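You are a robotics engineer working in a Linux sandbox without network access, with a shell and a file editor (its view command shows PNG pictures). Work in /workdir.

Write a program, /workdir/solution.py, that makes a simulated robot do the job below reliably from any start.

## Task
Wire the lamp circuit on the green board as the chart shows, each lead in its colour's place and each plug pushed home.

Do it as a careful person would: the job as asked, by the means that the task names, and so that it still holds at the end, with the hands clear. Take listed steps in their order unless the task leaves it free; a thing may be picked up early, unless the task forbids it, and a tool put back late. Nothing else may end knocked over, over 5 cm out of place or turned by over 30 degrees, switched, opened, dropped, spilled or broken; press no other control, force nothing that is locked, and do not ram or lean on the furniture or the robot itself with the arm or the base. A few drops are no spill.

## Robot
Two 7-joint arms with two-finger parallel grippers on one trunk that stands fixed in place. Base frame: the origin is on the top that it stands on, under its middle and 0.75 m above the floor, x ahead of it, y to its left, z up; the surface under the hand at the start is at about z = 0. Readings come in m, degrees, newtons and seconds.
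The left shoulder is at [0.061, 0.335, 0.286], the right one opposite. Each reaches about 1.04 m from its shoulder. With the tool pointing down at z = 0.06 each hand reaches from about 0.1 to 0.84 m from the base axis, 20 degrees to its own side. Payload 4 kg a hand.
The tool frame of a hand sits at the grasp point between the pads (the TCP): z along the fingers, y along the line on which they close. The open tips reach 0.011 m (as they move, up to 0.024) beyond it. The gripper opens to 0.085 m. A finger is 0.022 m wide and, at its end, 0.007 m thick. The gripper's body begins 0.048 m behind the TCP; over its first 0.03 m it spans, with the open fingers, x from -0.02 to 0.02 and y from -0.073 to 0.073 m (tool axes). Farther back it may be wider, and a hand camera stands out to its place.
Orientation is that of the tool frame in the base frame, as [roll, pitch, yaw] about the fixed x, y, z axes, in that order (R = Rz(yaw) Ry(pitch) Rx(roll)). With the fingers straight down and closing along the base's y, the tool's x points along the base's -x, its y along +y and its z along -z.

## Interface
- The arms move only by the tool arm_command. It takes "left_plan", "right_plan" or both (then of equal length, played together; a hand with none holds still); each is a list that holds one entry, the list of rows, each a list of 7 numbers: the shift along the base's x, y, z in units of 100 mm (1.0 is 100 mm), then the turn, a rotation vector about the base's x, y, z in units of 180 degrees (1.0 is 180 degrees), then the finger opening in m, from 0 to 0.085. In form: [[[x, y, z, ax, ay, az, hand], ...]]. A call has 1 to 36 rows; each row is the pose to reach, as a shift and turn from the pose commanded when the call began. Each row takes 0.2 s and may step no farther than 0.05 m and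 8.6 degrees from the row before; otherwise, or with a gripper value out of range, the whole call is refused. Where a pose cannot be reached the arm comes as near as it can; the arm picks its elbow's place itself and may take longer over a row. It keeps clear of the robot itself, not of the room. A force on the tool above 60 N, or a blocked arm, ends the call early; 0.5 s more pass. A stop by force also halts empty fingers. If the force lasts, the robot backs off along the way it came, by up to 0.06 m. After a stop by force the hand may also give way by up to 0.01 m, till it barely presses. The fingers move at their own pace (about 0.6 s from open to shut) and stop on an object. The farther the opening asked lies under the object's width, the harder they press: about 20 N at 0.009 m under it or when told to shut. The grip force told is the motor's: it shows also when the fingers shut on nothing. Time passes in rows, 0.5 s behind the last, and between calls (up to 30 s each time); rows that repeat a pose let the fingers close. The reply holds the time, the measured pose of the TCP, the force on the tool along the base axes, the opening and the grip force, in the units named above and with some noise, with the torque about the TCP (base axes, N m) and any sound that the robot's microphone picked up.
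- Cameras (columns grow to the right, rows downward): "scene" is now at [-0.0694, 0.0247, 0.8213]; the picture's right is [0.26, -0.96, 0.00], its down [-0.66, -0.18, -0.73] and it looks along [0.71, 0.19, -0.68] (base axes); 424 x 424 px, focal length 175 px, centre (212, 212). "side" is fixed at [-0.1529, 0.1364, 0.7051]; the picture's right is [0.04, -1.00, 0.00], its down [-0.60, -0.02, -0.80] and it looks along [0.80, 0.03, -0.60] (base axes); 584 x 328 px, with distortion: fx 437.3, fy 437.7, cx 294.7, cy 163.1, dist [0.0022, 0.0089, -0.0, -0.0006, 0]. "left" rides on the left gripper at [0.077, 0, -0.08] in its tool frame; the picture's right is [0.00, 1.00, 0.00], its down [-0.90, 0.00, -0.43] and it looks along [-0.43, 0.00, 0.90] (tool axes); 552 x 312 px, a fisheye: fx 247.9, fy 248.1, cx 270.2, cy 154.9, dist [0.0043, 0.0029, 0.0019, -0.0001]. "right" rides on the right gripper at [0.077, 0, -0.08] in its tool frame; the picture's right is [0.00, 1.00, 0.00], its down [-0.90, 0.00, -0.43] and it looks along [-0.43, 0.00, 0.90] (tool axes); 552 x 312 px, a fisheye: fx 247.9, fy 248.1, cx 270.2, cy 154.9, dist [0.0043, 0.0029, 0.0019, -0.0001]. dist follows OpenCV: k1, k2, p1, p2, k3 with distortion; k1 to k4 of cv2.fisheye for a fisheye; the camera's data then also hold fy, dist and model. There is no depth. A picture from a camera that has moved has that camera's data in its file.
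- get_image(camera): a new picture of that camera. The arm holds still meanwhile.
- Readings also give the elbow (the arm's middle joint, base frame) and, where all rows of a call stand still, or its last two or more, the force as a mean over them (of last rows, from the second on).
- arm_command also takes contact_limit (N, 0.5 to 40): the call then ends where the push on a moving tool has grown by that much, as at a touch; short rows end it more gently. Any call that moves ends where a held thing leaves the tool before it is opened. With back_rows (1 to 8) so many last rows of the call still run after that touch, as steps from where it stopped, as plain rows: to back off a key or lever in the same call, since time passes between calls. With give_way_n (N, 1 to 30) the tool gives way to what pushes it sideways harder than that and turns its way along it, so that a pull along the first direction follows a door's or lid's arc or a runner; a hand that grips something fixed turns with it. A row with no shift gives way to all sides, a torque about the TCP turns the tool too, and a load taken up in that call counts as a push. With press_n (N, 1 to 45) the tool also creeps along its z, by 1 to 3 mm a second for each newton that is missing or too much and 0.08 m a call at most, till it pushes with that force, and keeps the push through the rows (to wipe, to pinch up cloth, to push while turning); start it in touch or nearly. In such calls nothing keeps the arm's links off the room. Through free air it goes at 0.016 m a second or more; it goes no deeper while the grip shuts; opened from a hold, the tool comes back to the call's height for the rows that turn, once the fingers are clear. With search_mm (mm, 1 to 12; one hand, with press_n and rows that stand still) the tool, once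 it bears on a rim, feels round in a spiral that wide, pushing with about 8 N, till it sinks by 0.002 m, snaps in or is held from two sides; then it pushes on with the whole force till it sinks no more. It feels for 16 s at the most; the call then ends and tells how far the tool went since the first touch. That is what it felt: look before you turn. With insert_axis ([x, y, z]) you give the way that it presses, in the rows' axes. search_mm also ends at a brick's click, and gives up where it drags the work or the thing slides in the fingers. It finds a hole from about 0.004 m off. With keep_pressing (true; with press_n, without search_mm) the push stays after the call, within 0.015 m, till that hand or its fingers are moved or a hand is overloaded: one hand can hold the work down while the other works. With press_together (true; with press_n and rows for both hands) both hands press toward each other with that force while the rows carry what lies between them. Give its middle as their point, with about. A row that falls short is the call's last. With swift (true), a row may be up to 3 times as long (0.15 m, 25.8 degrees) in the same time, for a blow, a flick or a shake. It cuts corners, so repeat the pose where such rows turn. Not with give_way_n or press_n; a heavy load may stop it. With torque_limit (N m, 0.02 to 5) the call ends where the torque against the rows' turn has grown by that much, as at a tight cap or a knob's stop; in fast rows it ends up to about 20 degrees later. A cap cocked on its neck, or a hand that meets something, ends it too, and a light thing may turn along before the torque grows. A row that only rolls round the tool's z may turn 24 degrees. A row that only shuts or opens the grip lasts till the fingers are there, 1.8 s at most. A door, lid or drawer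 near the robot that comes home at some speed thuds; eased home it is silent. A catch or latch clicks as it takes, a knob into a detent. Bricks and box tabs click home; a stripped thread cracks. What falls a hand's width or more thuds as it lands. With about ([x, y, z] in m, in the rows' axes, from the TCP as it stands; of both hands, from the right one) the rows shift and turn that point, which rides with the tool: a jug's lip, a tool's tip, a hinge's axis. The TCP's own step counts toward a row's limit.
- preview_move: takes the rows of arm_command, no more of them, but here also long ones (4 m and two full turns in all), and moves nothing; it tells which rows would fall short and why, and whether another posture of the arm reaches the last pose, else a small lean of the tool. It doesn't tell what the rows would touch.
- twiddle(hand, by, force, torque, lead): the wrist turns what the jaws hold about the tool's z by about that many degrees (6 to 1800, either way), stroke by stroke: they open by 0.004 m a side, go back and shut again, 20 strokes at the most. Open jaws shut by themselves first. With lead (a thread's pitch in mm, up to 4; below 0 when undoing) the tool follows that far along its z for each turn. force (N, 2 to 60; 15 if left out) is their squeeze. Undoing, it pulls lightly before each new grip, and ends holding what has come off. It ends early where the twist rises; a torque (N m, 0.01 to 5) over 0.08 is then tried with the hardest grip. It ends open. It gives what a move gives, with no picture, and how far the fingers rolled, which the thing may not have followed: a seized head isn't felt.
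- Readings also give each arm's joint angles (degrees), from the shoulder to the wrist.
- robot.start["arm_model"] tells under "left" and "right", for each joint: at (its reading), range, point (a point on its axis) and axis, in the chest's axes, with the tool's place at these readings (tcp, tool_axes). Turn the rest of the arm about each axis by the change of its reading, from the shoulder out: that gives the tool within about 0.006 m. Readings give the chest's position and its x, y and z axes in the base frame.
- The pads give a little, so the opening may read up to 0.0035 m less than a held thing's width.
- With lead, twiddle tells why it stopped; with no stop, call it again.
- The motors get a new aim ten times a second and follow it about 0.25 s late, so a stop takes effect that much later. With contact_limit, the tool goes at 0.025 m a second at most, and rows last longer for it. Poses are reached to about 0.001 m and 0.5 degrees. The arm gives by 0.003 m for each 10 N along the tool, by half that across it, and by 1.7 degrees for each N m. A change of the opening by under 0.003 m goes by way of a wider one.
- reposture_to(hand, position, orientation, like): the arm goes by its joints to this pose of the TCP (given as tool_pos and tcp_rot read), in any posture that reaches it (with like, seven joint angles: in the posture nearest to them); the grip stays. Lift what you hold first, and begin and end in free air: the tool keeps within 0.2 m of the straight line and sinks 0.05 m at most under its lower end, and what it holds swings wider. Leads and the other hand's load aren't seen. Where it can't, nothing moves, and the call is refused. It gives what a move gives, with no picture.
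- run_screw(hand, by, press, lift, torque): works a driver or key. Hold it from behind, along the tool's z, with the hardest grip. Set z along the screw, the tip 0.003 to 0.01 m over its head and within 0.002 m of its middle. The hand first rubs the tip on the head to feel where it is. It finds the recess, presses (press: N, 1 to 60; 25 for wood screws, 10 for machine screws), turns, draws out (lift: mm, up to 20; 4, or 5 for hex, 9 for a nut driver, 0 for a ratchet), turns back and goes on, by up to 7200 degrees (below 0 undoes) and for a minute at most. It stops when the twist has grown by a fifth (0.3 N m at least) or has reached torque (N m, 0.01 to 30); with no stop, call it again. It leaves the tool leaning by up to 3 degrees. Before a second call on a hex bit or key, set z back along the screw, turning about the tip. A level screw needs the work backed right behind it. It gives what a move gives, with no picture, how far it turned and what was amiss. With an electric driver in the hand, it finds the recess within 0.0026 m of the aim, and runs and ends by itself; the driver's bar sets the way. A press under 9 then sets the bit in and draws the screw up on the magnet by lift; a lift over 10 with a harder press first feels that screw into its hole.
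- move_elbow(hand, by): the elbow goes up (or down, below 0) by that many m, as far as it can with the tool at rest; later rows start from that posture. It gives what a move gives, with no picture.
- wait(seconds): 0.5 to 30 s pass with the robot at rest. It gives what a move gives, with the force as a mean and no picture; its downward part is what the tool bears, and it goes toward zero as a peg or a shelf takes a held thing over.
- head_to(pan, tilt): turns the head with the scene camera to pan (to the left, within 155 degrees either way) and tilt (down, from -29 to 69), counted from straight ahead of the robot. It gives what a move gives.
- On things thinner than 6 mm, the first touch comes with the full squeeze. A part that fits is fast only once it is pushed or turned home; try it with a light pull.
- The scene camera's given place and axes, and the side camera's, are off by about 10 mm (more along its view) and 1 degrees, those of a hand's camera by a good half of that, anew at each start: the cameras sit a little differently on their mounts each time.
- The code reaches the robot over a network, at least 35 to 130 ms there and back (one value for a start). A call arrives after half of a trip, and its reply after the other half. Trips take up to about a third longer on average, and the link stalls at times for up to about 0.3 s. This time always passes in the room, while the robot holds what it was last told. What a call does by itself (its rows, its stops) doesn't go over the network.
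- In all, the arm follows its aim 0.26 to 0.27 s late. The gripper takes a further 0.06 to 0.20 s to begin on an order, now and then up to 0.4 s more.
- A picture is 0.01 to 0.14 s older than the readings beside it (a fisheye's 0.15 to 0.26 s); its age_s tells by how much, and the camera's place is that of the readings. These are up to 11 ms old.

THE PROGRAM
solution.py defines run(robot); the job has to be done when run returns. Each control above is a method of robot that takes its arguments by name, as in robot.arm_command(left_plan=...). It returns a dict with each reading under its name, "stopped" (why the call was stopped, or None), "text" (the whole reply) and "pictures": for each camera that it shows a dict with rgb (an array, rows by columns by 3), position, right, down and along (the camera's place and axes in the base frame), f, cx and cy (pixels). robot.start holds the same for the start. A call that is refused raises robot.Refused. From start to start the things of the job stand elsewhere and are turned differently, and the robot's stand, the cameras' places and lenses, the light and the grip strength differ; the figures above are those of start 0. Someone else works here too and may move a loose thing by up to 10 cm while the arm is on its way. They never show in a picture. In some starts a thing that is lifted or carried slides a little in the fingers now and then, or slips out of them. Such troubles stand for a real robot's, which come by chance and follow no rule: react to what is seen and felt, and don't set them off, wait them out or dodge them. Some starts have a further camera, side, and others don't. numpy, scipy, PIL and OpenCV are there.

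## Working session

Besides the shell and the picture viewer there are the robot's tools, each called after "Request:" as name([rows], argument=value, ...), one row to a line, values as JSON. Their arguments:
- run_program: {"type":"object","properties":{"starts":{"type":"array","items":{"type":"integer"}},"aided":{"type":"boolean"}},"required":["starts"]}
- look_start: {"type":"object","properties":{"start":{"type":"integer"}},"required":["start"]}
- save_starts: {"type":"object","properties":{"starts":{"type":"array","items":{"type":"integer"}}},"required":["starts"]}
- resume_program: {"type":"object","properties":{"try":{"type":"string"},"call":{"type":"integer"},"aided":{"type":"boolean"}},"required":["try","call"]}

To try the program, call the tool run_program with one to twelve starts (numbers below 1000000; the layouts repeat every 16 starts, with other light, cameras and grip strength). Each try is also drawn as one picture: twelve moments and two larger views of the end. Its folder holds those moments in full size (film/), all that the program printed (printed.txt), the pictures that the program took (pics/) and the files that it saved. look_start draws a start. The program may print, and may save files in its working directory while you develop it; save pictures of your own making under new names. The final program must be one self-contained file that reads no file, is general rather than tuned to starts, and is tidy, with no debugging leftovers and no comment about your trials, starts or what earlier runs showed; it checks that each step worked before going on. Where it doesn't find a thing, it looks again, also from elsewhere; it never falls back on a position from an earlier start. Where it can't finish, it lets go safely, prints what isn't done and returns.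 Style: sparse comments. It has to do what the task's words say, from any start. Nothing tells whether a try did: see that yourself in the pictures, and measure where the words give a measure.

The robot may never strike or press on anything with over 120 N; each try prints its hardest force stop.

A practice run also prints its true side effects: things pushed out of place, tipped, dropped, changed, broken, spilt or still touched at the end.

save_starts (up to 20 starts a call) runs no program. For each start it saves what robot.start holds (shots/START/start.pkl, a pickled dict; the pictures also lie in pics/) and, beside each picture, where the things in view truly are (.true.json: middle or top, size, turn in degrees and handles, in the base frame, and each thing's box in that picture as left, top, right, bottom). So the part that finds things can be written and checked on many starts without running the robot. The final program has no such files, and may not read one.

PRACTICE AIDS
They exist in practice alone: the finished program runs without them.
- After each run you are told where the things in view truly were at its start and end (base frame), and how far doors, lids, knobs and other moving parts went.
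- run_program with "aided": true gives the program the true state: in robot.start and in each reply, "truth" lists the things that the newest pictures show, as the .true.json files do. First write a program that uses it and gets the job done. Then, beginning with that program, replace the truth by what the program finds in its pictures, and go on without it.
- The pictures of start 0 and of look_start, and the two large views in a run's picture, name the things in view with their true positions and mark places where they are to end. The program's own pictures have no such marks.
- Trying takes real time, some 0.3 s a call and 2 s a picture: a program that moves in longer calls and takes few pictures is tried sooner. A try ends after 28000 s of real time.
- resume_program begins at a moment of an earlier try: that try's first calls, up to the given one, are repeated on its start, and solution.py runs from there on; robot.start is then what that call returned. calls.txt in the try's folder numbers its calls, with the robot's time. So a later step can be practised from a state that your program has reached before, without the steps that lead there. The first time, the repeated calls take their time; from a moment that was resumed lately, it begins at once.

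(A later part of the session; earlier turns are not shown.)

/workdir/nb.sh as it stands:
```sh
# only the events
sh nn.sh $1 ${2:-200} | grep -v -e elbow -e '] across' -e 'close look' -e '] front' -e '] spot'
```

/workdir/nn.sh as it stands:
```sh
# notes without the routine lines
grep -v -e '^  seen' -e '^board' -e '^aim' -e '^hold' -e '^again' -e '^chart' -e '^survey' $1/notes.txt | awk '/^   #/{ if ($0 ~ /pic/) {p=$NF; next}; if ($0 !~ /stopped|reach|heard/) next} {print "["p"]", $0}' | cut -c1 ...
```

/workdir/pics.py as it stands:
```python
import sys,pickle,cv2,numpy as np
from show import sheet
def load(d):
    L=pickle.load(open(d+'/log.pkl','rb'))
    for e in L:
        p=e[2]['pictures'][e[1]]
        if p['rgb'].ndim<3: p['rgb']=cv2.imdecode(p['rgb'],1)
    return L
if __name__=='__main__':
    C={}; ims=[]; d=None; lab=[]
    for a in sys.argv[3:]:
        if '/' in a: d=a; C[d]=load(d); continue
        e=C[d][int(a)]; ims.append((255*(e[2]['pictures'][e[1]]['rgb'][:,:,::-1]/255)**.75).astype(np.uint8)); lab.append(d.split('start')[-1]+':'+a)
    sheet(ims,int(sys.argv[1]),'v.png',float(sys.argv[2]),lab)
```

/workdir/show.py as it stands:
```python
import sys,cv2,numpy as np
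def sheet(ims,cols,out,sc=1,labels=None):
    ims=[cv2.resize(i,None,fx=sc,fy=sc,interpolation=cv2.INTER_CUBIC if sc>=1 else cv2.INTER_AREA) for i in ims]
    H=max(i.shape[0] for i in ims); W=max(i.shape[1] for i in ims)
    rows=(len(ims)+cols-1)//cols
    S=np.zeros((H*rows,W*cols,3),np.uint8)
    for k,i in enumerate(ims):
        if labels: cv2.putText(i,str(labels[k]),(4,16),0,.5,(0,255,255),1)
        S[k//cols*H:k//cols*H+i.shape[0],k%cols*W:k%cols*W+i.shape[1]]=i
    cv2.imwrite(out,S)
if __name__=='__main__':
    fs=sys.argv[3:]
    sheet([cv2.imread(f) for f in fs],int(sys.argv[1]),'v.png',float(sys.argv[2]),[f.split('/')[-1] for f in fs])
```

Request:
run_program(starts=[243,249,250,251,252,253,254,255], aided=true)

```text
start 243: the program ran to its end; ended at 742 s after 363 calls; force stops 0; side effects: none; picture: runs/053_start243/film.png
truly, at the start (base frame, m): red lead middle [0.486, 0.184, 0.003]; red plug middle [0.304, 0.074, 0.006], turned -86.0 degrees; red plug middle [0.667, 0.293, 0.006], turned -125.0 degrees; yellow lead middle [0.605, 0.285, 0.003]; yellow plug middle [0.448, 0.143, 0.007], turned -135.0 degrees; yellow plug middle [0.761, 0.428, 0.006], turned 160.0 degrees; blue lead middle [0.538, 0.318, 0.003]; blue plug middle [0.401, 0.156, 0.006], turned -133.0 degrees; blue plug middle [0.674, 0.48, 0.006], turned -60.0 degrees; wiring chart middle [0.305, 0.608, 0.133], turned 40.0 degrees; slide switch middle [0.411, 0.401, 0.044], slid to 0.0 (shut 0.0, open 0.014); circuit board middle [0.44, 0.392, 0.033], turned 50.0 degrees
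truly, at the end (base frame, m): red lead middle [0.41, 0.362, 0.129]; red plug middle [0.363, 0.281, 0.045], turned -139.0 degrees; red plug middle [0.464, 0.327, 0.045], turned 174.0 degrees; yellow lead middle [0.524, 0.413, 0.072]; yellow plug middle [0.502, 0.373, 0.045], turned -92.0 degrees; yellow plug middle [0.528, 0.421, 0.045], turned -145.0 degrees; blue lead middle [0.489, 0.348, 0.08]; blue plug middle [0.403, 0.248, 0.045], turned -50.0 degrees; blue plug middle [0.565, 0.464, 0.045], turned 159.0 degrees; slide switch middle [0.411, 0.401, 0.044], slid to 0.0 (shut 0.0, open 0.014); circuit board middle [0.44, 0.392, 0.033], turned 50.0 degrees
truly, parts that move: slide switch slides from 0 (shut) to 14 (open) mm: 0 at the start, 0 to 0 on the way, 0 at the end
Trying again: the yellow plug slipped out.
Trying again: the yellow plug slipped out.
Trying again: the fingers shut to 0 mm, not on the plug alone.
Trying again: the red plug slipped out.
Trying again: the red plug slipped out.
Trying again: the blue plug slipped out.
Trying again: the blue plug slipped out.
Trying again: the yellow plug lay awkwardly.
All six plugs are home.

start 249: the program ran to its end; ended at 1610 s after 713 calls; force stops 0; side effects: none; picture: runs/053_start249/film.png
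truly, at the start (base frame, m): red lead middle [0.668, 0.256, 0.003]; red plug middle [0.519, 0.105, 0.006], turned -79.0 degrees; red plug middle [0.816, 0.408, 0.006], turned -83.0 degrees; yellow lead middle [0.622, 0.288, 0.003]; yellow plug middle [0.481, 0.13, 0.006], turned -101.0 degrees; yellow plug middle [0.763, 0.446, 0.006], turned -107.0 degrees; blue lead middle [0.618, 0.376, 0.003]; blue plug middle [0.455, 0.24, 0.006], turned 21.0 degrees; blue plug middle [0.781, 0.511, 0.006], turned -73.0 degrees; wiring chart middle [0.287, 0.555, 0.133], turned 42.0 degrees; slide switch middle [0.516, 0.486, 0.044], slid to 0.0 (shut 0.0, open 0.014); circuit board middle [0.546, 0.478, 0.033], turned 51.0 degrees
truly, at the end (base frame, m): red lead middle [0.561, 0.422, 0.077]; red plug middle [0.561, 0.412, 0.045], turned -93.0 degrees; red plug middle [0.459, 0.369, 0.045], turned 116.0 degrees; yellow lead middle [0.659, 0.466, 0.047]; yellow plug middle [0.6, 0.457, 0.045], turned -143.0 degrees; yellow plug middle [0.628, 0.504, 0.045], turned 129.0 degrees; blue lead middle [0.576, 0.433, 0.074]; blue plug middle [0.498, 0.335, 0.046], turned -93.0 degrees; blue plug middle [0.665, 0.546, 0.045], turned -1.0 degrees; slide switch middle [0.51, 0.488, 0.044], slid to 0.0 (shut 0.0, open 0.014); circuit board middle [0.539, 0.478, 0.033], turned 49.0 degrees
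truly, parts that move: slide switch slides from 0 (shut) to 14 (open) mm: 0 at the start, 0 to 0 on the way, 0 at the end
Trying again: the yellow plug slipped out.
Trying again: the yellow plug slipped out.
Trying again: the yellow plug lay awkwardly.
Trying again: the red plug slipped out.
Trying again: the fingers shut to 0 mm, not on the plug alone.
Trying again: the red plug lay awkwardly.
Trying again: the blue plug slipped out.
Trying again: the blue plug slipped out.
Trying again: the plug did not go home in socket C.
Trying again: the plug did not go home in socket C.
Trying again: the plug did not go home in socket C.
Trying again: the red plug slipped out.
All six plugs are home.

start 250: the program ran to its end; ended at 698 s after 360 calls; force stops 0; side effects: none; picture: runs/053_start250/film.png
truly, at the start (base frame, m): red lead middle [0.668, 0.234, 0.003]; red plug middle [0.524, 0.078, 0.006], turned -78.0 degrees; red plug middle [0.812, 0.389, 0.006], turned -82.0 degrees; yellow lead middle [0.642, 0.305, 0.003]; yellow plug middle [0.502, 0.146, 0.006], turned -101.0 degrees; yellow plug middle [0.782, 0.464, 0.006], turned -107.0 degrees; blue lead middle [0.599, 0.34, 0.003]; blue plug middle [0.461, 0.179, 0.006], turned -126.0 degrees; blue plug middle [0.736, 0.502, 0.006], turned -63.0 degrees; slide switch middle [0.483, 0.43, 0.044], slid to 0.0 (shut 0.0, open 0.014); circuit board middle [0.511, 0.42, 0.033], turned 48.0 degrees; wiring chart middle [0.257, 0.574, 0.133], turned 57.0 degrees
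truly, at the end (base frame, m): red lead middle [0.497, 0.382, 0.079]; red plug middle [0.429, 0.313, 0.045], turned -95.0 degrees; red plug middle [0.532, 0.354, 0.045], turned 129.0 degrees; yellow lead middle [0.588, 0.382, 0.062]; yellow plug middle [0.572, 0.398, 0.045], turned 38.0 degrees; yellow plug middle [0.601, 0.444, 0.045], turned 85.0 degrees; blue lead middle [0.518, 0.409, 0.103]; blue plug middle [0.467, 0.278, 0.045], turned -50.0 degrees; blue plug middle [0.639, 0.486, 0.045], turned 143.0 degrees; slide switch middle [0.483, 0.43, 0.044], slid to 0.0 (shut 0.0, open 0.014); circuit board middle [0.511, 0.42, 0.033], turned 48.0 degrees
truly, parts that move: slide switch slides from 0 (shut) to 14 (open) mm: 0 at the start, 0 to 0 on the way, 0 at the end
Trying again: the yellow plug slipped out.
Trying again: the yellow plug slipped out.
Trying again: the red plug slipped out.
Trying again: the red plug slipped out.
Trying again: the blue plug slipped out.
Trying again: the blue plug slipped out.
All six plugs are home.

start 251: the program ran to its end; ended at 833 s after 393 calls; force stops 0; side effects: none; picture: runs/053_start251/film.png
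truly, at the start (base frame, m): red lead middle [0.741, 0.347, 0.003]; red plug middle [0.579, 0.212, 0.006], turned 143.0 degrees; red plug middle [0.895, 0.491, 0.006], turned -66.0 degrees; yellow lead middle [0.683, 0.291, 0.003]; yellow plug middle [0.554, 0.123, 0.006], turned -90.0 degrees; yellow plug middle [0.81, 0.46, 0.006], turned -99.0 degrees; blue lead middle [0.646, 0.391, 0.003]; blue plug middle [0.52, 0.221, 0.006], turned -122.0 degrees; blue plug middle [0.772, 0.562, 0.006], turned -59.0 degrees; wiring chart middle [0.399, 0.598, 0.133], turned 45.0 degrees; slide switch middle [0.484, 0.431, 0.044], slid to 0.0 (shut 0.0, open 0.014); circuit board middle [0.512, 0.42, 0.033], turned 46.0 degrees
truly, at the end (base frame, m): red lead middle [0.471, 0.399, 0.092]; red plug middle [0.426, 0.315, 0.045], turned 130.0 degrees; red plug middle [0.53, 0.353, 0.045], turned -113.0 degrees; yellow lead middle [0.558, 0.385, 0.06]; yellow plug middle [0.573, 0.396, 0.045], turned -154.0 degrees; yellow plug middle [0.603, 0.44, 0.045], turned 43.0 degrees; blue lead middle [0.532, 0.398, 0.084]; blue plug middle [0.464, 0.279, 0.045], turned -44.0 degrees; blue plug middle [0.643, 0.481, 0.045], turned 105.0 degrees; slide switch middle [0.484, 0.431, 0.044], slid to 0.0 (shut 0.0, open 0.014); circuit board middle [0.512, 0.42, 0.033], turned 46.0 degrees; wiring chart middle [0.399, 0.598, 0.133], turned 45.0 degrees
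truly, parts that move: slide switch slides from 0 (shut) to 14 (open) mm: 0 at the start, 0 to 0 on the way, 0 at the end
Trying again: the yellow plug slipped out.
Trying again: the yellow plug slipped out.
Trying again: the yellow plug is not where it seemed to be.
Trying again: the red plug slipped out.
Trying again: the red plug slipped out.
Trying again: the blue plug slipped out.
Trying again: the blue plug slipped out.
All six plugs are home.

start 252: the program ran to its end; ended at 677 s after 346 calls; force stops 0; side effects: none; picture: runs/053_start252/film.png
truly, at the start (base frame, m): red lead middle [0.689, 0.262, 0.003]; red plug middle [0.543, 0.108, 0.006], turned -79.0 degrees; red plug middle [0.835, 0.415, 0.006], turned -82.0 degrees; yellow lead middle [0.614, 0.303, 0.003]; yellow plug middle [0.488, 0.133, 0.006], turned -96.0 degrees; yellow plug middle [0.741, 0.473, 0.006], turned -102.0 degrees; blue lead middle [0.472, 0.263, 0.003]; blue plug middle [0.317, 0.118, 0.006], turned -132.0 degrees; blue plug middle [0.627, 0.408, 0.006], turned -70.0 degrees; slide switch middle [0.409, 0.415, 0.044], slid to 0.0 (shut 0.0, open 0.014); wiring chart middle [0.273, 0.572, 0.133], turned 53.0 degrees; circuit board middle [0.437, 0.403, 0.033], turned 43.0 degrees
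truly, at the end (base frame, m): red lead middle [0.37, 0.374, 0.118]; red plug middle [0.346, 0.302, 0.045], turned -139.0 degrees; red plug middle [0.452, 0.335, 0.045], turned 175.0 degrees; yellow lead middle [0.476, 0.458, 0.071]; yellow plug middle [0.496, 0.376, 0.045], turned -125.0 degrees; yellow plug middle [0.528, 0.42, 0.045], turned 85.0 degrees; blue lead middle [0.469, 0.384, 0.126]; blue plug middle [0.382, 0.264, 0.045], turned -141.0 degrees; blue plug middle [0.569, 0.459, 0.045], turned 153.0 degrees; slide switch middle [0.409, 0.415, 0.044], slid to 0.0 (shut 0.0, open 0.014); circuit board middle [0.437, 0.403, 0.033], turned 43.0 degrees
truly, parts that move: slide switch slides from 0 (shut) to 14 (open) mm: 0 at the start, 0 to 0 on the way, 0 at the end
Trying again: the yellow plug slipped out.
Trying again: the yellow plug slipped out.
Trying again: the red plug slipped out.
Trying again: the red plug slipped out.
Trying again: the blue plug slipped out.
Trying again: the blue plug slipped out.
All six plugs are home.

start 253: the program ran to its end; ended at 1039 s after 512 calls; force stops 0; side effects: none; picture: runs/053_start253/film.png
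truly, at the start (base frame, m): red lead middle [0.58, 0.175, 0.003]; red plug middle [0.443, 0.013, 0.006], turned -64.0 degrees; red plug middle [0.718, 0.336, 0.006], turned -65.0 degrees; yellow lead middle [0.653, 0.2, 0.003]; yellow plug middle [0.516, 0.038, 0.006], turned -100.0 degrees; yellow plug middle [0.789, 0.362, 0.006], turned -105.0 degrees; blue lead middle [0.616, 0.249, 0.003]; blue plug middle [0.467, 0.098, 0.006], turned -130.0 degrees; blue plug middle [0.764, 0.401, 0.006], turned -67.0 degrees; wiring chart middle [0.348, 0.602, 0.133], turned 38.0 degrees; circuit board middle [0.538, 0.403, 0.033], turned 54.0 degrees
truly, at the end (base frame, m): red lead middle [0.578, 0.357, 0.095]; red plug middle [0.49, 0.284, 0.046], turned -92.0 degrees; red plug middle [0.588, 0.337, 0.045], turned 122.0 degrees; yellow lead middle [0.643, 0.438, 0.064]; yellow plug middle [0.645, 0.434, 0.045], turned -140.0 degrees; yellow plug middle [0.623, 0.385, 0.047], turned -94.0 degrees; blue lead middle [0.609, 0.383, 0.062]; blue plug middle [0.532, 0.253, 0.045], turned -94.0 degrees; blue plug middle [0.679, 0.48, 0.045], turned 42.0 degrees; slide switch middle [0.529, 0.407, 0.044], slid to 0.0 (shut 0.0, open 0.014); circuit board middle [0.559, 0.4, 0.033], turned 54.0 degrees
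truly, parts that move: slide switch slides from 0 (shut) to 14 (open) mm: 0 at the start, 0 to 0 on the way, 0 at the end
Trying again: the yellow plug slipped out.
Trying again: the yellow plug slipped out.
Trying again: the yellow plug lay awkwardly.
Trying again: the red plug slipped out.
Trying again: the red plug slipped out.
Trying again: the red plug has moved.
Trying again: the blue plug slipped out.
Trying again: the blue plug slipped out.
Trying again: the hand fell short of its pose.
All six plugs are home.

start 254: the program ran to its end; ended at 753 s after 366 calls; force stops 0; side effects: none; picture: runs/053_start254/film.png
truly, at the start (base frame, m): red lead middle [0.636, 0.228, 0.003]; red plug middle [0.465, 0.104, 0.006], turned -89.0 degrees; red plug middle [0.808, 0.352, 0.006], turned -93.0 degrees; yellow lead middle [0.641, 0.427, 0.003]; yellow plug middle [0.503, 0.278, 0.006], turned -65.0 degrees; yellow plug middle [0.765, 0.591, 0.006], turned -71.0 degrees; blue lead middle [0.544, 0.377, 0.003]; blue plug middle [0.376, 0.248, 0.006], turned 123.0 degrees; blue plug middle [0.713, 0.504, 0.007], turned -139.0 degrees; slide switch middle [0.485, 0.493, 0.044], slid to 0.0 (shut 0.0, open 0.014); wiring chart middle [0.297, 0.63, 0.133], turned 34.0 degrees; circuit board middle [0.513, 0.481, 0.033], turned 44.0 degrees
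truly, at the end (base frame, m): red lead middle [0.444, 0.453, 0.108]; red plug middle [0.424, 0.379, 0.045], turned -49.0 degrees; red plug middle [0.53, 0.414, 0.045], turned 85.0 degrees; yellow lead middle [0.616, 0.473, 0.047]; yellow plug middle [0.573, 0.456, 0.045], turned 40.0 degrees; yellow plug middle [0.604, 0.5, 0.045], turned 130.0 degrees; blue lead middle [0.537, 0.433, 0.092]; blue plug middle [0.461, 0.342, 0.045], turned -61.0 degrees; blue plug middle [0.645, 0.539, 0.045], turned 106.0 degrees; slide switch middle [0.485, 0.493, 0.044], slid to 0.0 (shut 0.0, open 0.014); circuit board middle [0.513, 0.481, 0.033], turned 44.0 degrees
truly, parts that move: slide switch slides from 0 (shut) to 14 (open) mm: 0 at the start, 0 to 0 on the way, 0 at the end
Trying again: the yellow plug slipped out.
Trying again: the yellow plug slipped out.
Trying again: the red plug slipped out.
Trying again: the red plug slipped out.
Trying again: the blue plug slipped out.
Trying again: the blue plug slipped out.
All six plugs are home.

start 255: the program ran to its end; ended at 833 s after 424 calls; force stops 0; side effects: none; picture: runs/053_start255/film.png
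truly, at the start (base frame, m): red lead middle [0.576, 0.253, 0.004]; red plug middle [0.409, 0.123, 0.006], turned -116.0 degrees; red plug middle [0.742, 0.384, 0.006], turned 170.0 degrees; yellow lead middle [0.668, 0.34, 0.003]; yellow plug middle [0.525, 0.185, 0.006], turned -84.0 degrees; yellow plug middle [0.807, 0.499, 0.006], turned -109.0 degrees; blue lead middle [0.527, 0.341, 0.003]; blue plug middle [0.346, 0.231, 0.006], turned 87.0 degrees; blue plug middle [0.708, 0.452, 0.006], turned -80.0 degrees; wiring chart middle [0.384, 0.649, 0.133], turned 44.0 degrees; slide switch middle [0.459, 0.458, 0.044], slid to -0.0 (shut 0.0, open 0.014); circuit board middle [0.487, 0.444, 0.033], turned 41.0 degrees
truly, at the end (base frame, m): red lead middle [0.488, 0.377, 0.058]; red plug middle [0.394, 0.346, 0.045], turned 129.0 degrees; red plug middle [0.501, 0.376, 0.045], turned 129.0 degrees; yellow lead middle [0.546, 0.409, 0.065]; yellow plug middle [0.546, 0.416, 0.045], turned -97.0 degrees; yellow plug middle [0.579, 0.458, 0.045], turned -14.0 degrees; blue lead middle [0.523, 0.408, 0.066]; blue plug middle [0.428, 0.307, 0.045], turned -95.0 degrees; blue plug middle [0.622, 0.496, 0.045], turned 86.0 degrees; slide switch middle [0.46, 0.457, 0.044], slid to 0.0 (shut 0.0, open 0.014); circuit board middle [0.487, 0.444, 0.033], turned 41.0 degrees
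truly, parts that move: slide switch slides from 0 (shut) to 14 (open) mm: -0 at the start, -0 to -0 on the way, 0 at the end
Trying again: the yellow plug slipped out.
Trying again: the yellow plug lay awkwardly.
Trying again: the yellow plug slipped out.
Trying again: the red plug slipped out.
Trying again: the red plug slipped out.
Trying again: the blue plug slipped out.
Trying again: the blue plug slipped out.
All six plugs are home.
```

```bash
cd /workdir; sh nb.sh runs/053_start253 210 | grep -v "poke\|contact_limit': 3.5" | head -170
```

```text
[5] == take yellow [-0.314 -0.198 -0.026] to B 
[7] measured 1.0 0.9 [0.5166 0.0373 0.0066] 0.4933 [([0.516, 0.038, 0.006], 90), ([0.789, 0.362, 0.006], 90)]
[7] grasp (0.0, array([0.5289, 0.052 , 0.0249]), (-129.755503617585, 50.0), 0.03) False 
[9] == drop at 0.7911 
[9] !! Trying again: the yellow plug slipped out.
[10] == take yellow [-0.151 -0.113 -0.026] to B 
[12] measured 0.96 0.66 [0.5418 0.2157 0.0169] 22.9681 [([0.542, 0.217, 0.014], 61), ([0.829, 0.402, 0.006], 90)]
[12] grasp (3.5, array([0.5387, 0.2233, 0.0414]), (-41.02458500750038, 22.03188631297594), 0.03) False 
[14] freed 0.0322 [-0.47  0.18  0.11] 
[22]    #81 177.0 arm_ l {'contact_limit': 15} [0.6002, 0.3678, 0.0645] [-95 -44   0] F [0.2, 0.1, 0.9] w 0.0129 25.4 q [36 59 32 85 20 52 65] e 0.5048 stopped in row 17 (left hand): the force on the tool chang
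[22] pressed [0.2 0.1 0.9] snap 
[23] stands B 0.88 0.91 [ 0.2 -0.1  0.5] [([0.602, 0.388, 0.045], 1), ([0.848, 0.396, 0.006], 90)]
[24] == take yellow [ 0.18  -0.253 -0.026] to C 
[26] measured 1.0 0.89 [0.8481 0.3952 0.0068] 0.781 [([0.602, 0.388, 0.045], 1), ([0.848, 0.396, 0.006], 90)]
[26] grasp (0.0, array([0.8384, 0.3787, 0.0249]), (59.623430373374276, 50.0), 0.03) False 
[28] == drop at 0.5659 
[28] !! Trying again: the yellow plug slipped out.
[29] == take yellow [ 0.056 -0.168 -0.026] to C 
[31] measured 1.0 0.96 [0.7086 0.35   0.0082] -4.8045 [([0.602, 0.388, 0.045], 0), ([0.708, 0.35, 0.007], 93)]
[31] shift [0.7087 0.3501 0.0269] -121.0901 0 0.024 0 0 
[31]    #115 249.3 arm_ l {'contact_limit': 5} [0.7092, 0.3505, 0.0368] [-121    0    0] F [0.2, -0.1, 0.3] w 0.0237 0.1 q [  2  61   9  56  -9  63 128] e 0.4858 stopped in row 8 (left hand): the force on the t
[31] !! Trying again: the yellow plug lay awkwardly.
[32] == take red [-0.37  -0.154 -0.026] to + 
[34] measured 1.0 0.92 [0.4501 0.0152 0.0075] -0.2781 [([0.449, 0.016, 0.006], 90), ([0.716, 0.333, 0.006], 90)]
[34] grasp (0.0, array([0.4662, 0.0257, 0.0249]), (-146.88974250041437, 50.0), 0.03) False 
[36] == drop at 0.3909 
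[36] !! Trying again: the red plug slipped out.
[37] == take red [-0.348 -0.125 -0.026] to + 
[39] measured 1.0 0.97 [0.4395 0.0497 0.0069] 0.1809 [([0.439, 0.05, 0.006], 90), ([0.716, 0.334, 0.006], 90)]
[39] grasp (np.float64(0.41774471732242713), array([0.4582, 0.054 , 0.0249]), (-167.09759611517114, 50.0), 0.023) False 
[44]    #167 353.7 arm_ l {'contact_limit': 15} [0.4668, 0.268, 0.0649] [-95 -40   0] F [-0.6, 1.1, 0.9] w 0.0128 26.7 q [ 58  52  38 103  10  49  60] e 0.5398 stopped in row 17 (left hand): the force on the to
[44] pressed [-0.6  1.1  0.9] snap 
[45] stands + 0.67 1.0 [-0.2  0.   1.6] [([0.468, 0.287, 0.045], 0), ([0.788, 0.319, 0.006], 90)]
[46] == take red [ 0.081 -0.252 -0.026] to A 
[48] measured 1.0 1.0 [0.7882 0.3175 0.0072] -0.224 [([0.468, 0.287, 0.045], 0), ([0.788, 0.319, 0.006], 90)]
[48] grasp (0.0, array([0.7696, 0.3134, 0.0249]), (12.377140582939234, 50.0), 0.03) False 
[50] == drop at 0.3909 
[50] !! Trying again: the red plug slipped out.
[51] == take red [-0.01  -0.189 -0.026] to A 
[53] measured 0.88 0.78 [0.6911 0.2786 0.0057] 2.8384 [([0.468, 0.287, 0.045], 0), ([0.692, 0.274, 0.006], 90)]
[53] grasp (0.0, array([0.6907, 0.2977, 0.0249]), (-88.84916298030771, 50.0), 0.03) False 
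[54] !! Trying again: the red plug has moved.
[55] == take blue [-0.293 -0.121 -0.026] to - 
[57] measured 1.0 0.82 [0.4678 0.0974 0.0065] -0.5505 [([0.467, 0.098, 0.006], 90), ([0.764, 0.401, 0.006], 90)]
[57] grasp (0.0, array([0.4809, 0.1113, 0.0249]), (-133.25537533693702, 50.0), 0.03) False 
[59] == drop at 0.1997 
[59] !! Trying again: the blue plug slipped out.
[60] == take blue [-0.291 -0.117 -0.026] to - 
[62] measured 1.0 0.82 [0.4642 0.1015 0.0061] -0.307 [([0.464, 0.102, 0.006], 90), ([0.765, 0.401, 0.006], 90)]
[62] grasp (0.0, array([0.4782, 0.1145, 0.0249]), (-137.13105249211912, 50.0), 0.03) False 
[68]    #253 520.1 arm_ l {'contact_limit': 15} [0.5094, 0.2391, 0.0652] [-94 -41   0] F [0.1, 1.2, 0.5] w 0.0125 30.6 q [50 54 27 92 17 58 53] e 0.5328 stopped in row 17 (left hand): the force on the tool chan
[68] pressed [0.1 1.2 0.5] snap 
[69] stands - 0.84 0.7 [-0.4  0.1  0.9] [([0.51, 0.257, 0.045], 1), ([0.767, 0.401, 0.006], 90)]
[70] == take blue [ 0.136 -0.186 -0.026] to D 
[72] measured 1.0 0.85 [0.7676 0.4    0.0062] 0.0436 [([0.51, 0.257, 0.045], 1), ([0.767, 0.401, 0.006], 90)]
[72] grasp (-0.3, array([0.7556, 0.3851, 0.0279]), (51.05157129335643, 50.0), 0.023) True 
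[74] == drop at 0.1997 
[74] !! Trying again: the blue plug slipped out.
[75] == take blue [ 0.162 -0.236 -0.026] to D 
[77] measured 1.0 0.95 [0.8236 0.3903 0.0091] 9.1912 [([0.51, 0.256, 0.045], 1), ([0.824, 0.392, 0.008], 82)]
[77] grasp (0.0, array([0.8131, 0.3784, 0.0299]), (48.732196979355365, 40.80878015526399), 0.03) False 
[82]    #303 620.8 arm_ l {'contact_limit': 15} [0.6568, 0.4642, 0.0654] [-95 -40   0] F [-2.86, -1.59, 14.61] w 0.0127 31.1 q [20 59 26 77 24 50 73] e 0.5008  {'heard': 'snap'}
[82] pressed [-2.86 -1.59 14.61] snap 
[83] stands D 0.84 0.63 [-0.   0.1  1.1] [([0.51, 0.256, 0.045], 0), ([0.658, 0.483, 0.045], 1)]
[84] == take yellow [ 0.056 -0.175 -0.026] to C 
[85] !! Trying again: the hand fell short of its pose.
[86] == relay yellow B 
[86] unplug B [-0.18   -0.15   -0.0256] 
[87] stands B 0.84 0.78 [ 0.3 -0.   3.1] [([0.623, 0.385, 0.047], 1), ([0.739, 0.374, 0.006], 90)]
[87]    #325 667.8 arm_ l {'contact_limit': 14} [0.6214, 0.3664, 0.0923] [-95 -40   0] F [0.12, 0.28, -0.2] w 0.0126 25.4 q [28 54 21 80 27 58 65] e 0.5341  {'heard': 'pop'}
[88] hoisted True [-0.24  0.04  0.07] 
[89] lane -0.17 
[96]    #359 763.8 arm_ l {'contact_limit': 15} [0.6443, 0.4143, 0.067] [-95 -41   0] F [-4.15, -1.34, 14.38] w 0.0126 26.3 q [23 58 22 77 27 54 67] e 0.5082  {'heard': 'snap'}
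[96] pressed [-4.15 -1.34 14.38] snap 
[97] stands C 0.83 1.0 [ 0.  -0.1  0.5] [([0.646, 0.434, 0.045], 1), ([0.539, 0.337, 0.038], 90)]
[98] == take yellow [-0.067 -0.02   0.006] to B 
[100] measured 1.0 0.91 [0.5403 0.3367 0.0387] -0.1528 [([0.646, 0.434, 0.045], 1), ([0.539, 0.337, 0.038], 90)]
[100] grasp (3.0, array([0.5537, 0.3426, 0.0588]), (-148.2326845192575, 40.152841889909936), 0.03) False 
[105]    #388 814.3 arm_ l {'contact_limit': 3} [0.6192, 0.3635, 0.1143] [-95 -50   0] F [-3.4, -1.8, -1.3] w 0.0128 30.8 q [36 58 30 78 27 63 63] e 0.5094 stopped in row 3 (left hand): the force on the tool ch
[107]    #394 831.6 arm_ l {'contact_limit': 3} [0.6227, 0.3658, 0.1223] [-95 -50   0] F [-1.8, -1.1, -1.1] w 0.0128 31.1 q [36 57 30 78 28 63 63] e 0.513 stopped in row 3 (left hand): the force on the tool cha
[113]    #423 881.8 arm_ l {'contact_limit': 15} [0.621, 0.3646, 0.0623] [-95 -51   1] F [1.6, 0.3, 0.5] w 0.0128 30.7 q [35 63 28 78 29 59 57] e 0.4716 stopped in row 17 (left hand): the force on the tool chan
[113] pressed [1.6 0.3 0.5] snap 
[114] stands B 0.95 0.8 [ 0.3 -0.1 -0.7] [([0.645, 0.434, 0.045], 0), ([0.623, 0.385, 0.047], 2)]
[115] == take red [ 0.04  -0.136 -0.026] to A 
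[117] measured 0.98 0.88 [0.6935 0.3521 0.013 ] 24.4398 [([0.49, 0.284, 0.046], 1), ([0.694, 0.352, 0.013], 64)]
[117] grasp (0.0, array([0.6885, 0.3605, 0.0367]), (-59.432727425021795, 25.560172140414874), 0.03) False 
[123]    #455 945.4 arm_ l {'contact_limit': 15} [0.5855, 0.3187, 0.0643] [-95 -40   0] F [-0.4, 0.3, 1.8] w 0.0131 26.5 q [36 55 23 85 24 56 59] e 0.5232 stopped in row 17 (left hand): the force on the tool ch
[123] pressed [-0.4  0.3  1.8] snap 
[124] stands A 0.61 0.76 [-0.1 -0.   1.2] [([0.49, 0.284, 0.046], 0), ([0.587, 0.337, 0.045], 0)]
[125] stands A 0.51 0.82 [-0. -0.  1.] [([0.49, 0.284, 0.046], 0), ([0.587, 0.337, 0.045], 0)]
[125] stands D 0.0 0.26 [ 0.1 -0.  10.8] [([0.532, 0.253, 0.045], 0), ([0.679, 0.48, 0.045], 0)]
[125] stands C 0.01 0.28 [-0.1 -0.  -2. ] [([0.645, 0.434, 0.045], 0), ([0.623, 0.385, 0.047], 2)]
[125] stands + 0.36 0.92 [0.2 0.1 4.2] [([0.49, 0.284, 0.046], 0), ([0.587, 0.337, 0.045], 0)]
[125] stands B 0.82 0.87 [0.2 0.  1.5] [([0.645, 0.434, 0.045], 0), ([0.623, 0.385, 0.047], 2)]
[125] stands - 0.83 0.83 [-0.2 -0.   0.2] [([0.532, 0.253, 0.045], 0), ([0.679, 0.48, 0.045], 0)]
[126] stands D 0.84 0.5 [0.  0.  0.2] [([0.532, 0.253, 0.045], 0), ([0.679, 0.48, 0.045], 0)]
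[126] stands A 0.27 0.74 [0.1 0.1 2.1] [([0.49, 0.284, 0.046], 0), ([0.587, 0.337, 0.045], 0)]
[126] stands C 0.66 0.89 [-0.  -0.  -0.6] [([0.645, 0.434, 0.045], 0), ([0.623, 0.385, 0.047], 2)]
[126] stands + 0.39 0.84 [-0.   0.1  2.2] [([0.49, 0.284, 0.046], 0), ([0.587, 0.337, 0.045], 0)]
[126] stands B 0.72 0.89 [0.  0.1 2.1] [([0.645, 0.434, 0.045], 0), ([0.623, 0.385, 0.047], 2)]
[127] stands A 0.24 0.79 [-0.2 -0.1  1.8] [([0.49, 0.284, 0.046], 0), ([0.587, 0.337, 0.045], 0)]
[127] stands B 0.83 0.7 [ 0.1  0.  -2.8] [([0.645, 0.434, 0.045], 0), ([0.623, 0.385, 0.047], 2)]
[127] stands D 0.85 0.59 [-0.1  0.   0.8] [([0.532, 0.253, 0.045], 0), ([0.679, 0.48, 0.045], 0)]
[127] stands + 0.68 0.84 [0.  0.1 0.2] [([0.49, 0.284, 0.046], 0), ([0.587, 0.337, 0.045], 0)]
[128] stands A 0.18 0.76 [-0.1 -0.1  2. ] [([0.49, 0.284, 0.046], 0), ([0.587, 0.337, 0.045], 0)]
[128] stands B 0.7 1.0 [0.2 0.1 2.5] [([0.645, 0.434, 0.045], 0), ([0.623, 0.385, 0.047], 2)]
[128] stands + 0.66 0.87 [-0.  -0.1 -0.3] [([0.49, 0.284, 0.046], 0), ([0.587, 0.337, 0.045], 0)]
[129] stands A 0.46 0.82 [0.1 0.  1.6] [([0.49, 0.284, 0.046], 0), ([0.587, 0.337, 0.045], 0)]
[129] stands B 0.79 0.91 [-0.1  0.   1.5] [([0.645, 0.434, 0.045], 0), ([0.623, 0.385, 0.047], 2)]
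[129] stands + 0.52 0.89 [-0.  -0.1  2.6] [([0.49, 0.284, 0.046], 0), ([0.587, 0.337, 0.045], 0)]
[130] stands A 0.75 0.87 [ 0.  -0.2  3.1] [([0.49, 0.284, 0.046], 0), ([0.587, 0.337, 0.045], 0)]
[130] stands B 0.52 0.87 [ 0.1 -0.1  3. ] [([0.645, 0.434, 0.045], 0), ([0.623, 0.385, 0.047], 2)]
[130] stands + 0.72 0.92 [0.  0.1 2. ] [([0.49, 0.284, 0.046], 0), ([0.587, 0.337, 0.045], 0)]
[130] == push B 
[131] stands B 0.84 0.65 [-0.1  0.   0.3] [([0.645, 0.434, 0.045], 0), ([0.623, 0.385, 0.047], 2)]
[131] == push A 
[132] stands A 0.51 0.87 [-0.2 -0.   1.8] [([0.49, 0.284, 0.046], 0), ([0.587, 0.337, 0.045], 0)]
[132] neck width 0.0073 
[132]    #489 1001.4 arm_ l {'contact_limit': 20} [0.5873, 0.3288, 0.0888] [-95 -42  -1] F [-1.6, -1.0, 0.7] w 0.0073 23.9 q [34 53 21 84 28 59 59] e 0.5362 stopped in row 11 (left hand): the force on the tool 
[132] pressed [-1.6 -1.   0.7]  
[132] corner 0.0315 
[133] stands A 0.51 0.87 [-0.2 -0.   1.6] [([0.49, 0.284, 0.046], 0), ([0.588, 0.337, 0.045], 1)]
[134] stands + 0.43 1.0 [0.1 0.  2.8] [([0.49, 0.284, 0.046], 0), ([0.588, 0.337, 0.045], 1)]
[134] stands D 0.0 0.24 [ 0.1 -0.  12.7] [([0.532, 0.253, 0.045], 0), ([0.679, 0.48, 0.045], 0)]
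[134] stands C 0.08 0.35 [-0.1 -0.  -0.7] [([0.645, 0.434, 0.045], 0), ([0.623, 0.385, 0.047], 2)]
[134] stands - 0.84 0.78 [-0.2 -0.1 -0.3] [([0.532, 0.253, 0.045], 0), ([0.679, 0.48, 0.045], 0)]
[135] stands + 0.4 0.87 [0.  0.2 2. ] [([0.49, 0.284, 0.046], 0), ([0.588, 0.337, 0.045], 1)]
[135] stands D 0.83 0.48 [ 0.1  0.  -0.2] [([0.532, 0.253, 0.045], 0), ([0.679, 0.48, 0.045], 0)]
[135] stands C 0.67 0.87 [-0.  -0.  -0.2] [([0.645, 0.434, 0.045], 0), ([0.623, 0.385, 0.047], 2)]
[136] stands + 0.7 0.84 [0.1 0.2 0.5] [([0.49, 0.284, 0.046], 0), ([0.588, 0.337, 0.045], 1)]
[136] stands D 0.87 0.52 [0.1 0.  0.7] [([0.532, 0.253, 0.045], 0), ([0.679, 0.48, 0.045], 0)]
[137] stands + 0.64 0.87 [ 0.   0.  -0.7] [([0.49, 0.284, 0.046], 0), ([0.588, 0.337, 0.045], 1)]
[137] stands D 0.83 0.63 [-0.   0.   0.5] [([0.532, 0.253, 0.045], 0), ([0.679, 0.48, 0.045], 0)]
[138] stands + 0.54 0.87 [-0.  -0.1  2.7] [([0.49, 0.284, 0.046], 0), ([0.588, 0.337, 0.045], 1)]
[139] stands + 0.85 0.95 [-0.   0.1  1.8] [([0.49, 0.284, 0.046], 0), ([0.588, 0.337, 0.045], 1)]
[139] !! All six plugs are home.
```

```bash
cd /workdir && awk '/pic left 84/,/pic left 87/' runs/053_start253/notes.txt | grep -v seen | cut -c1-210; awk '/pic left 103/,/pic left 114/' runs/053_start253/notes.txt | grep -v -e seen -e elbow -e '^board' | cut -c1-190; python3 pics.py 3 0.77 runs/053_start253 84 85 86 87 98 104 112 114 131
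```

```text
   #310 pic left 84
board [0.5389 0.4028 0.032 ] 53.8467 0.8765 
== take yellow [ 0.056 -0.175 -0.026] to C 
   #311 637.7 arm_ l  [0.6228, 0.4182, 0.1082] [-110   14    0] F [-0.05, 0.07, -0.1] w 0.0396 0.1 q [-16  51  -2  65 -10  72 129] e 0.5471  
elbow 0.1839 0.1856 
   #312 pic left 85
   #313 640.7 arm_ l  [0.7034, 0.3876, 0.0859] [-110   14   -1] F [-19.66, 2.15, 0.45] w 0.0423 7.2 q [-11  66  -2  38 -10  85 122] e 0.4584  
!! Trying again: the hand fell short of its pose.
   #314 643.0 arm_ l  [0.7051, 0.3957, 0.1217] [-110   14    0] F [-6.28, 0.23, -4.44] w 0.0405 2.3 q [-12  64  -2  36 -10  88 122] e 0.4769  
   #315 644.9 arm_ l  [0.7049, 0.3956, 0.1802] [-110   14    0] F [-0.04, 0.01, 0.42] w 0.0396 0.0 q [-12  61  -3  30 -10  95 120] e 0.4885  
elbow 0.1809 0.1832 
   #316 648.6 arm_ l  [0.6765, 0.3034, 0.3125] [-36   3   0] F [-0.26, -0.16, 0.29] w 0.0853 0.1 q [  7  44  16  41 -13  94  40] e 0.5894  
elbow 0.2029 0.2011 
   #317 pic left 86
board [0.5599 0.4001 0.032 ] 54.1184 0.8796 
== relay yellow B 
unplug B [-0.18   -0.15   -0.0256] 
   #318 654.6 arm_ l  [0.617, 0.3163, 0.2167] [-95 -10   0] F [-0.03, -0.1, -0.07] w 0.0263 0.0 q [11 38  9 70  5 72 89] e 0.6193  
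elbow 0.2041 0.2035 
   #319 657.0 arm_ l  [0.6158, 0.3103, 0.1346] [-95 -40   0] F [0.33, 0.17, -0.33] w 0.0263 0.0 q [33 52 21 75 25 67 65] e 0.5473  
elbow 0.2044 0.2044 
   #320 658.9 arm_ l  [0.6191, 0.3444, 0.0916] [-95 -40   0] F [-0.14, 0.11, -0.12] w 0.0263 0.0 q [30 54 21 79 26 60 64] e 0.5294  
elbow 0.2044 0.2044 
   #321 pic left 87
   #383 pic left 103
hold 0.74 0.78 [ 0.01 -0.12 -0.06] [0.6176 0.3252 0.1234] 89.8152 [([0.645, 0.434, 0.045], 1), ([0.618, 0.326, 0.123], 0)]
aim 0.27 -0.29 
   #384 809.6 arm_ l  [0.6181, 0.3294, 0.096] [-95 -50   0] F [-0.9, 0.1, 0.32] w 0.0128 31.3 q [38 60 28 76 26 65 61] e 0.4938  
   #385 pic left 104
hold 0.61 0.54 [ 0.01  0.03 -0.  ] [0.6198 0.3494 0.0798] 89.9242 [([0.645, 0.434, 0.045], 0), ([0.62, 0.35, 0.08], 0)]
aim 0.35 -0.3 
   #386 811.6 arm_ l  [0.6183, 0.3637, 0.0816] [-95 -50   0] F [-4.81, -2.84, 0.02] w 0.0128 30.8 q [36 61 30 79 26 60 61] e 0.4867  
   #387 pic left 105
hold 0.77 0.65 [0.01 0.05 0.18] [0.6199 0.3835 0.0654] 89.8469 [([0.645, 0.434, 0.045], 0), ([0.62, 0.384, 0.065], 0)]
across red 0.0 [False False False False] 
across yellow 0.0 [ True False False False] 
across blue 0.0772 [False  True  True  True] 
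   #388 814.3 arm_ l {'contact_limit': 3} [0.6192, 0.3635, 0.1143] [-95 -50   0] F [-3.4, -1.8, -1.3] w 0.0128 30.8 q [36 58 30 78 27 63 63] e 0.5094 stopped in row 3 (left hand): the force 
   #389 817.5 arm_ l {'contact_limit': 5} [0.6228, 0.367, 0.0832] [-95 -50   1] F [-1.57, -0.83, 0.19] w 0.0128 31.4 q [36 61 29 79 27 59 60] e 0.4882  
   #390 pic left 106
hold 0.65 0.65 [ 0.   -0.14  0.08] [0.6245 0.3868 0.0667] 89.5976 [([0.645, 0.434, 0.045], 0), ([0.625, 0.387, 0.067], 1)]
across red 0.0 [ True False False False] 
across yellow 0.0031 [ True  True  True  True] 
   #391 823.3 arm_ l {'contact_limit': 3} [0.5534, 0.3722, 0.1352] [-95 -50   0] F [0.7, 0.38, -1.13] w 0.0128 30.7 q [41 50 32 93 30 57 58] e 0.5519  
   #392 828.9 arm_ l {'contact_limit': 5} [0.6216, 0.364, 0.0843] [-95 -50   0] F [-0.77, -0.6, 0.08] w 0.0128 30.8 q [36 60 29 78 28 60 60] e 0.4912  
   #393 pic left 107
hold 0.71 0.63 [0.01 0.07 0.02] [0.6234 0.3841 0.0679] 89.6788 [([0.645, 0.434, 0.045], 0), ([0.624, 0.385, 0.068], 1)]
across red 0.0 [False False False False] 
across yellow 0.0 [ True  True  True  True] 
   #394 831.6 arm_ l {'contact_limit': 3} [0.6227, 0.3658, 0.1223] [-95 -50   0] F [-1.8, -1.1, -1.1] w 0.0128 31.1 q [36 57 30 78 28 63 63] e 0.513 stopped in row 3 (left hand): the force o
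   #395 835.1 arm_ l {'contact_limit': 5} [0.6211, 0.3672, 0.0815] [-95 -50  -1] F [-1.23, -0.55, -0.1] w 0.0128 30.9 q [35 61 29 78 27 60 61] e 0.4878  
   #396 pic left 108
hold 0.7 0.67 [ 0.01  0.02 -0.13] [0.6228 0.3873 0.0651] 89.7047 [([0.645, 0.434, 0.045], 0), ([0.623, 0.388, 0.065], 1)]
across red 0.0 [False False False False] 
across yellow 0.0062 [ True  True  True  True] 
   #397 841.4 arm_ l {'contact_limit': 3} [0.5562, 0.4221, 0.1352] [-94 -50   0] F [-0.38, -1.29, -0.94] w 0.0128 31.1 q [37 49 33 96 32 52 59] e 0.5595  
   #398 847.5 arm_ l {'contact_limit': 5} [0.6216, 0.3654, 0.0827] [-95 -50   0] F [0.19, -0.08, 0.08] w 0.0128 30.7 q [35 61 28 79 28 60 60] e 0.4924  
   #399 pic left 109
hold 0.9 0.72 [-0.01 -0.02 -0.09] [0.6232 0.3852 0.0665] 89.8596 [([0.645, 0.434, 0.045], 0), ([0.623, 0.386, 0.067], 0)]
aim 0.1 -0.42 
spot -0.5 0.0 
   #400 849.2 arm_ l  [0.6203, 0.3664, 0.0772] [-95 -50   0] F [-0.55, -0.25, 0.0] w 0.0128 31.0 q [35 61 28 79 28 59 59] e 0.4846  
   #401 851.0 arm_ l {'contact_limit': 3.5} [0.6211, 0.3659, 0.0739] [-95 -50   0] F [-1.1, -0.5, 1.2] w 0.0128 31.1 q [35 61 28 79 28 59 59] e 0.4849 stopped in row 6 (left hand): the force
poke [ 0.61  0.09 -0.83] [-1.1 -0.5  1.2] 
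   #402 852.4 arm_ l {'contact_limit': 3.5} [0.6208, 0.3662, 0.074] [-95 -50   0] F [-0.9, -0.6, 0.6] w 0.0128 30.6 q [35 61 28 79 28 59 59] e 0.4849 stopped in row 4 (left hand): the force 
poke [ 0.31  0.39 -0.73] [-0.9 -0.6  0.6] 
   #403 853.8 arm_ l  [0.6205, 0.3674, 0.0816] [-95 -50   0] F [0.0, -0.36, 0.12] w 0.0128 31.0 q [35 60 28 79 28 59 60] e 0.4888  
   #404 pic left 110
hold 0.86 0.63 [-0.01 -0.    0.07] [0.6222 0.3872 0.0649] 89.8562 [([0.645, 0.434, 0.045], 0), ([0.622, 0.388, 0.065], 0)]
spot -1.8 -0.8 
   #405 855.4 arm_ l  [0.6194, 0.3671, 0.078] [-95 -50   0] F [-0.25, -0.15, -0.19] w 0.0128 30.6 q [35 61 28 79 28 59 59] e 0.4891  
   #406 857.3 arm_ l {'contact_limit': 3.5} [0.6204, 0.3662, 0.0743] [-95 -50   0] F [-0.2, 0.0, 0.4] w 0.0128 31.3 q [35 61 28 79 28 59 59] e 0.4849 stopped in row 7 (left hand): the force 
poke [ 0.64 -0.97 -0.9 ] [-0.2  0.   0.4] 
   #407 858.7 arm_ l {'contact_limit': 3.5} [0.6195, 0.3666, 0.0745] [-95 -50   0] F [-0.6, -1.6, 2.0] w 0.0128 30.3 q [35 61 28 79 28 59 59] e 0.4853 stopped in row 4 (left hand): the force
poke [-0.26 -0.57 -0.7 ] [-0.6 -1.6  2. ] 
   #408 860.1 arm_ l  [0.6192, 0.3675, 0.0826] [-95 -50   0] F [-0.37, 0.04, 0.32] w 0.0128 30.4 q [35 60 28 79 29 59 59] e 0.4916  
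   #409 pic left 111
hold 0.83 0.63 [-0.01 -0.02 -0.07] [0.6212 0.3874 0.0663] 89.8835 [([0.645, 0.434, 0.045], 0), ([0.621, 0.388, 0.066], 1)]
spot -1.8 0.8 
   #410 861.7 arm_ l  [0.6202, 0.3671, 0.0779] [-95 -50   0] F [0.07, 0.12, 0.11] w 0.0128 30.9 q [35 61 28 79 28 59 59] e 0.4859  
   #411 863.6 arm_ l {'contact_limit': 3.5} [0.6212, 0.3669, 0.075] [-95 -50   0] F [-0.2, -0.2, 1.2] w 0.0128 30.9 q [35 61 28 79 28 59 59] e 0.4853 stopped in row 7 (left hand): the force 
poke [0.27 0.04 0.2 ] [-0.2 -0.2  1.2] 
   #412 865.2 arm_ l {'contact_limit': 3.5} [0.6206, 0.3659, 0.0735] [-95 -50   0] F [-0.5, -1.0, 0.9] w 0.0128 31.3 q [35 61 28 79 28 59 59] e 0.4849 stopped in row 5 (left hand): the force
poke [-0.41 -1.02 -1.33] [-0.5 -1.   0.9] 
   #413 866.4 arm_ l {'contact_limit': 3.5} [0.6211, 0.3666, 0.074] [-95 -50   0] F [-0.5, -1.0, 0.8] w 0.0128 31.2 q [35 61 28 79 29 59 59] e 0.4867 stopped in row 3 (left hand): the force 
poke [ 0.24 -0.34 -0.83] [-0.5 -1.   0.8] 
   #414 867.8 arm_ l  [0.6217, 0.3683, 0.0824] [-95 -50   0] F [-0.72, 0.07, -0.4] w 0.0128 30.4 q [35 60 28 79 29 60 60] e 0.4902  
   #415 pic left 112
hold 0.84 0.54 [-0.    0.02 -0.02] [0.6234 0.3882 0.0658] 89.8629 [([0.645, 0.434, 0.045], 0), ([0.624, 0.389, 0.066], 1)]
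spot -3.1 0.0 
   #416 869.4 arm_ l  [0.6205, 0.3688, 0.0785] [-95 -50   0] F [-0.16, -0.22, 0.19] w 0.0128 31.3 q [35 61 28 79 29 59 59] e 0.4889  
   #417 871.5 arm_ l {'contact_limit': 3.5} [0.6202, 0.3685, 0.0748] [-95 -50   0] F [-0.6, 1.1, 1.1] w 0.0128 30.6 q [35 61 28 79 29 59 59] e 0.4859 stopped in row 8 (left hand): the force 
poke [-0.41  0.29 -0.27] [-0.6  1.1  1.1] 
   #418 872.7 arm_ l {'contact_limit': 3.5} [0.6202, 0.3684, 0.0748] [-95 -50   0] F [-0.5, 0.8, 1.1] w 0.0128 30.8 q [35 61 28 79 29 59 59] e 0.4859 stopped in row 3 (left hand): the force 
poke [-0.41  0.19 -0.27] [-0.5  0.8  1.1] 
   #419 874.1 arm_ l  [0.6207, 0.3692, 0.0816] [-95 -50   0] F [-0.42, -0.17, 0.07] w 0.0128 31.4 q [35 60 28 79 29 59 59] e 0.4915  
   #420 pic left 113
hold 0.86 0.74 [-0.    0.04  0.02] [0.6225 0.3888 0.0654] 89.8586 [([0.645, 0.434, 0.045], 0), ([0.623, 0.389, 0.065], 1)]
spot 0.8 -0.8 
   #421 875.6 arm_ l  [0.6196, 0.3652, 0.0766] [-95 -50   0] F [-0.16, -0.08, -0.21] w 0.0128 30.8 q [35 61 28 79 29 59 59] e 0.4859  
   #422 877.9 arm_ l {'contact_limit': 3.5} [0.6202, 0.3651, 0.0715] [-95 -50   1] F [2.26, 0.98, 1.99] w 0.0128 30.9 q [35 62 28 79 29 59 58] e 0.4853 stopped in row 9 (left hand): the forc
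poke [ 0.99  0.61 -3.08] [2.26 0.98 1.99] 
   #423 881.8 arm_ l {'contact_limit': 15} [0.621, 0.3646, 0.0623] [-95 -51   1] F [1.6, 0.3, 0.5] w 0.0128 30.7 q [35 63 28 78 29 59 57] e 0.4716 stopped in row 17 (left hand): the force on
pressed [1.6 0.3 0.5] snap 
front [ 0.9759 -0.1674  1.9299] 
   #424 883.4 arm_ l  [0.621, 0.3646, 0.0622] [-95 -51   1] F [-0.03, -0.13, -0.02] w 0.0255 0.0 q [35 63 28 78 29 59 57] e 0.4716  
   #425 885.2 arm_ l  [0.6177, 0.3343, 0.0874] [-95 -51   1] F [0.01, 0.21, 0.07] w 0.0255 0.0 q [38 61 27 76 28 64 58] e 0.4869  
   #426 pic left 114
```

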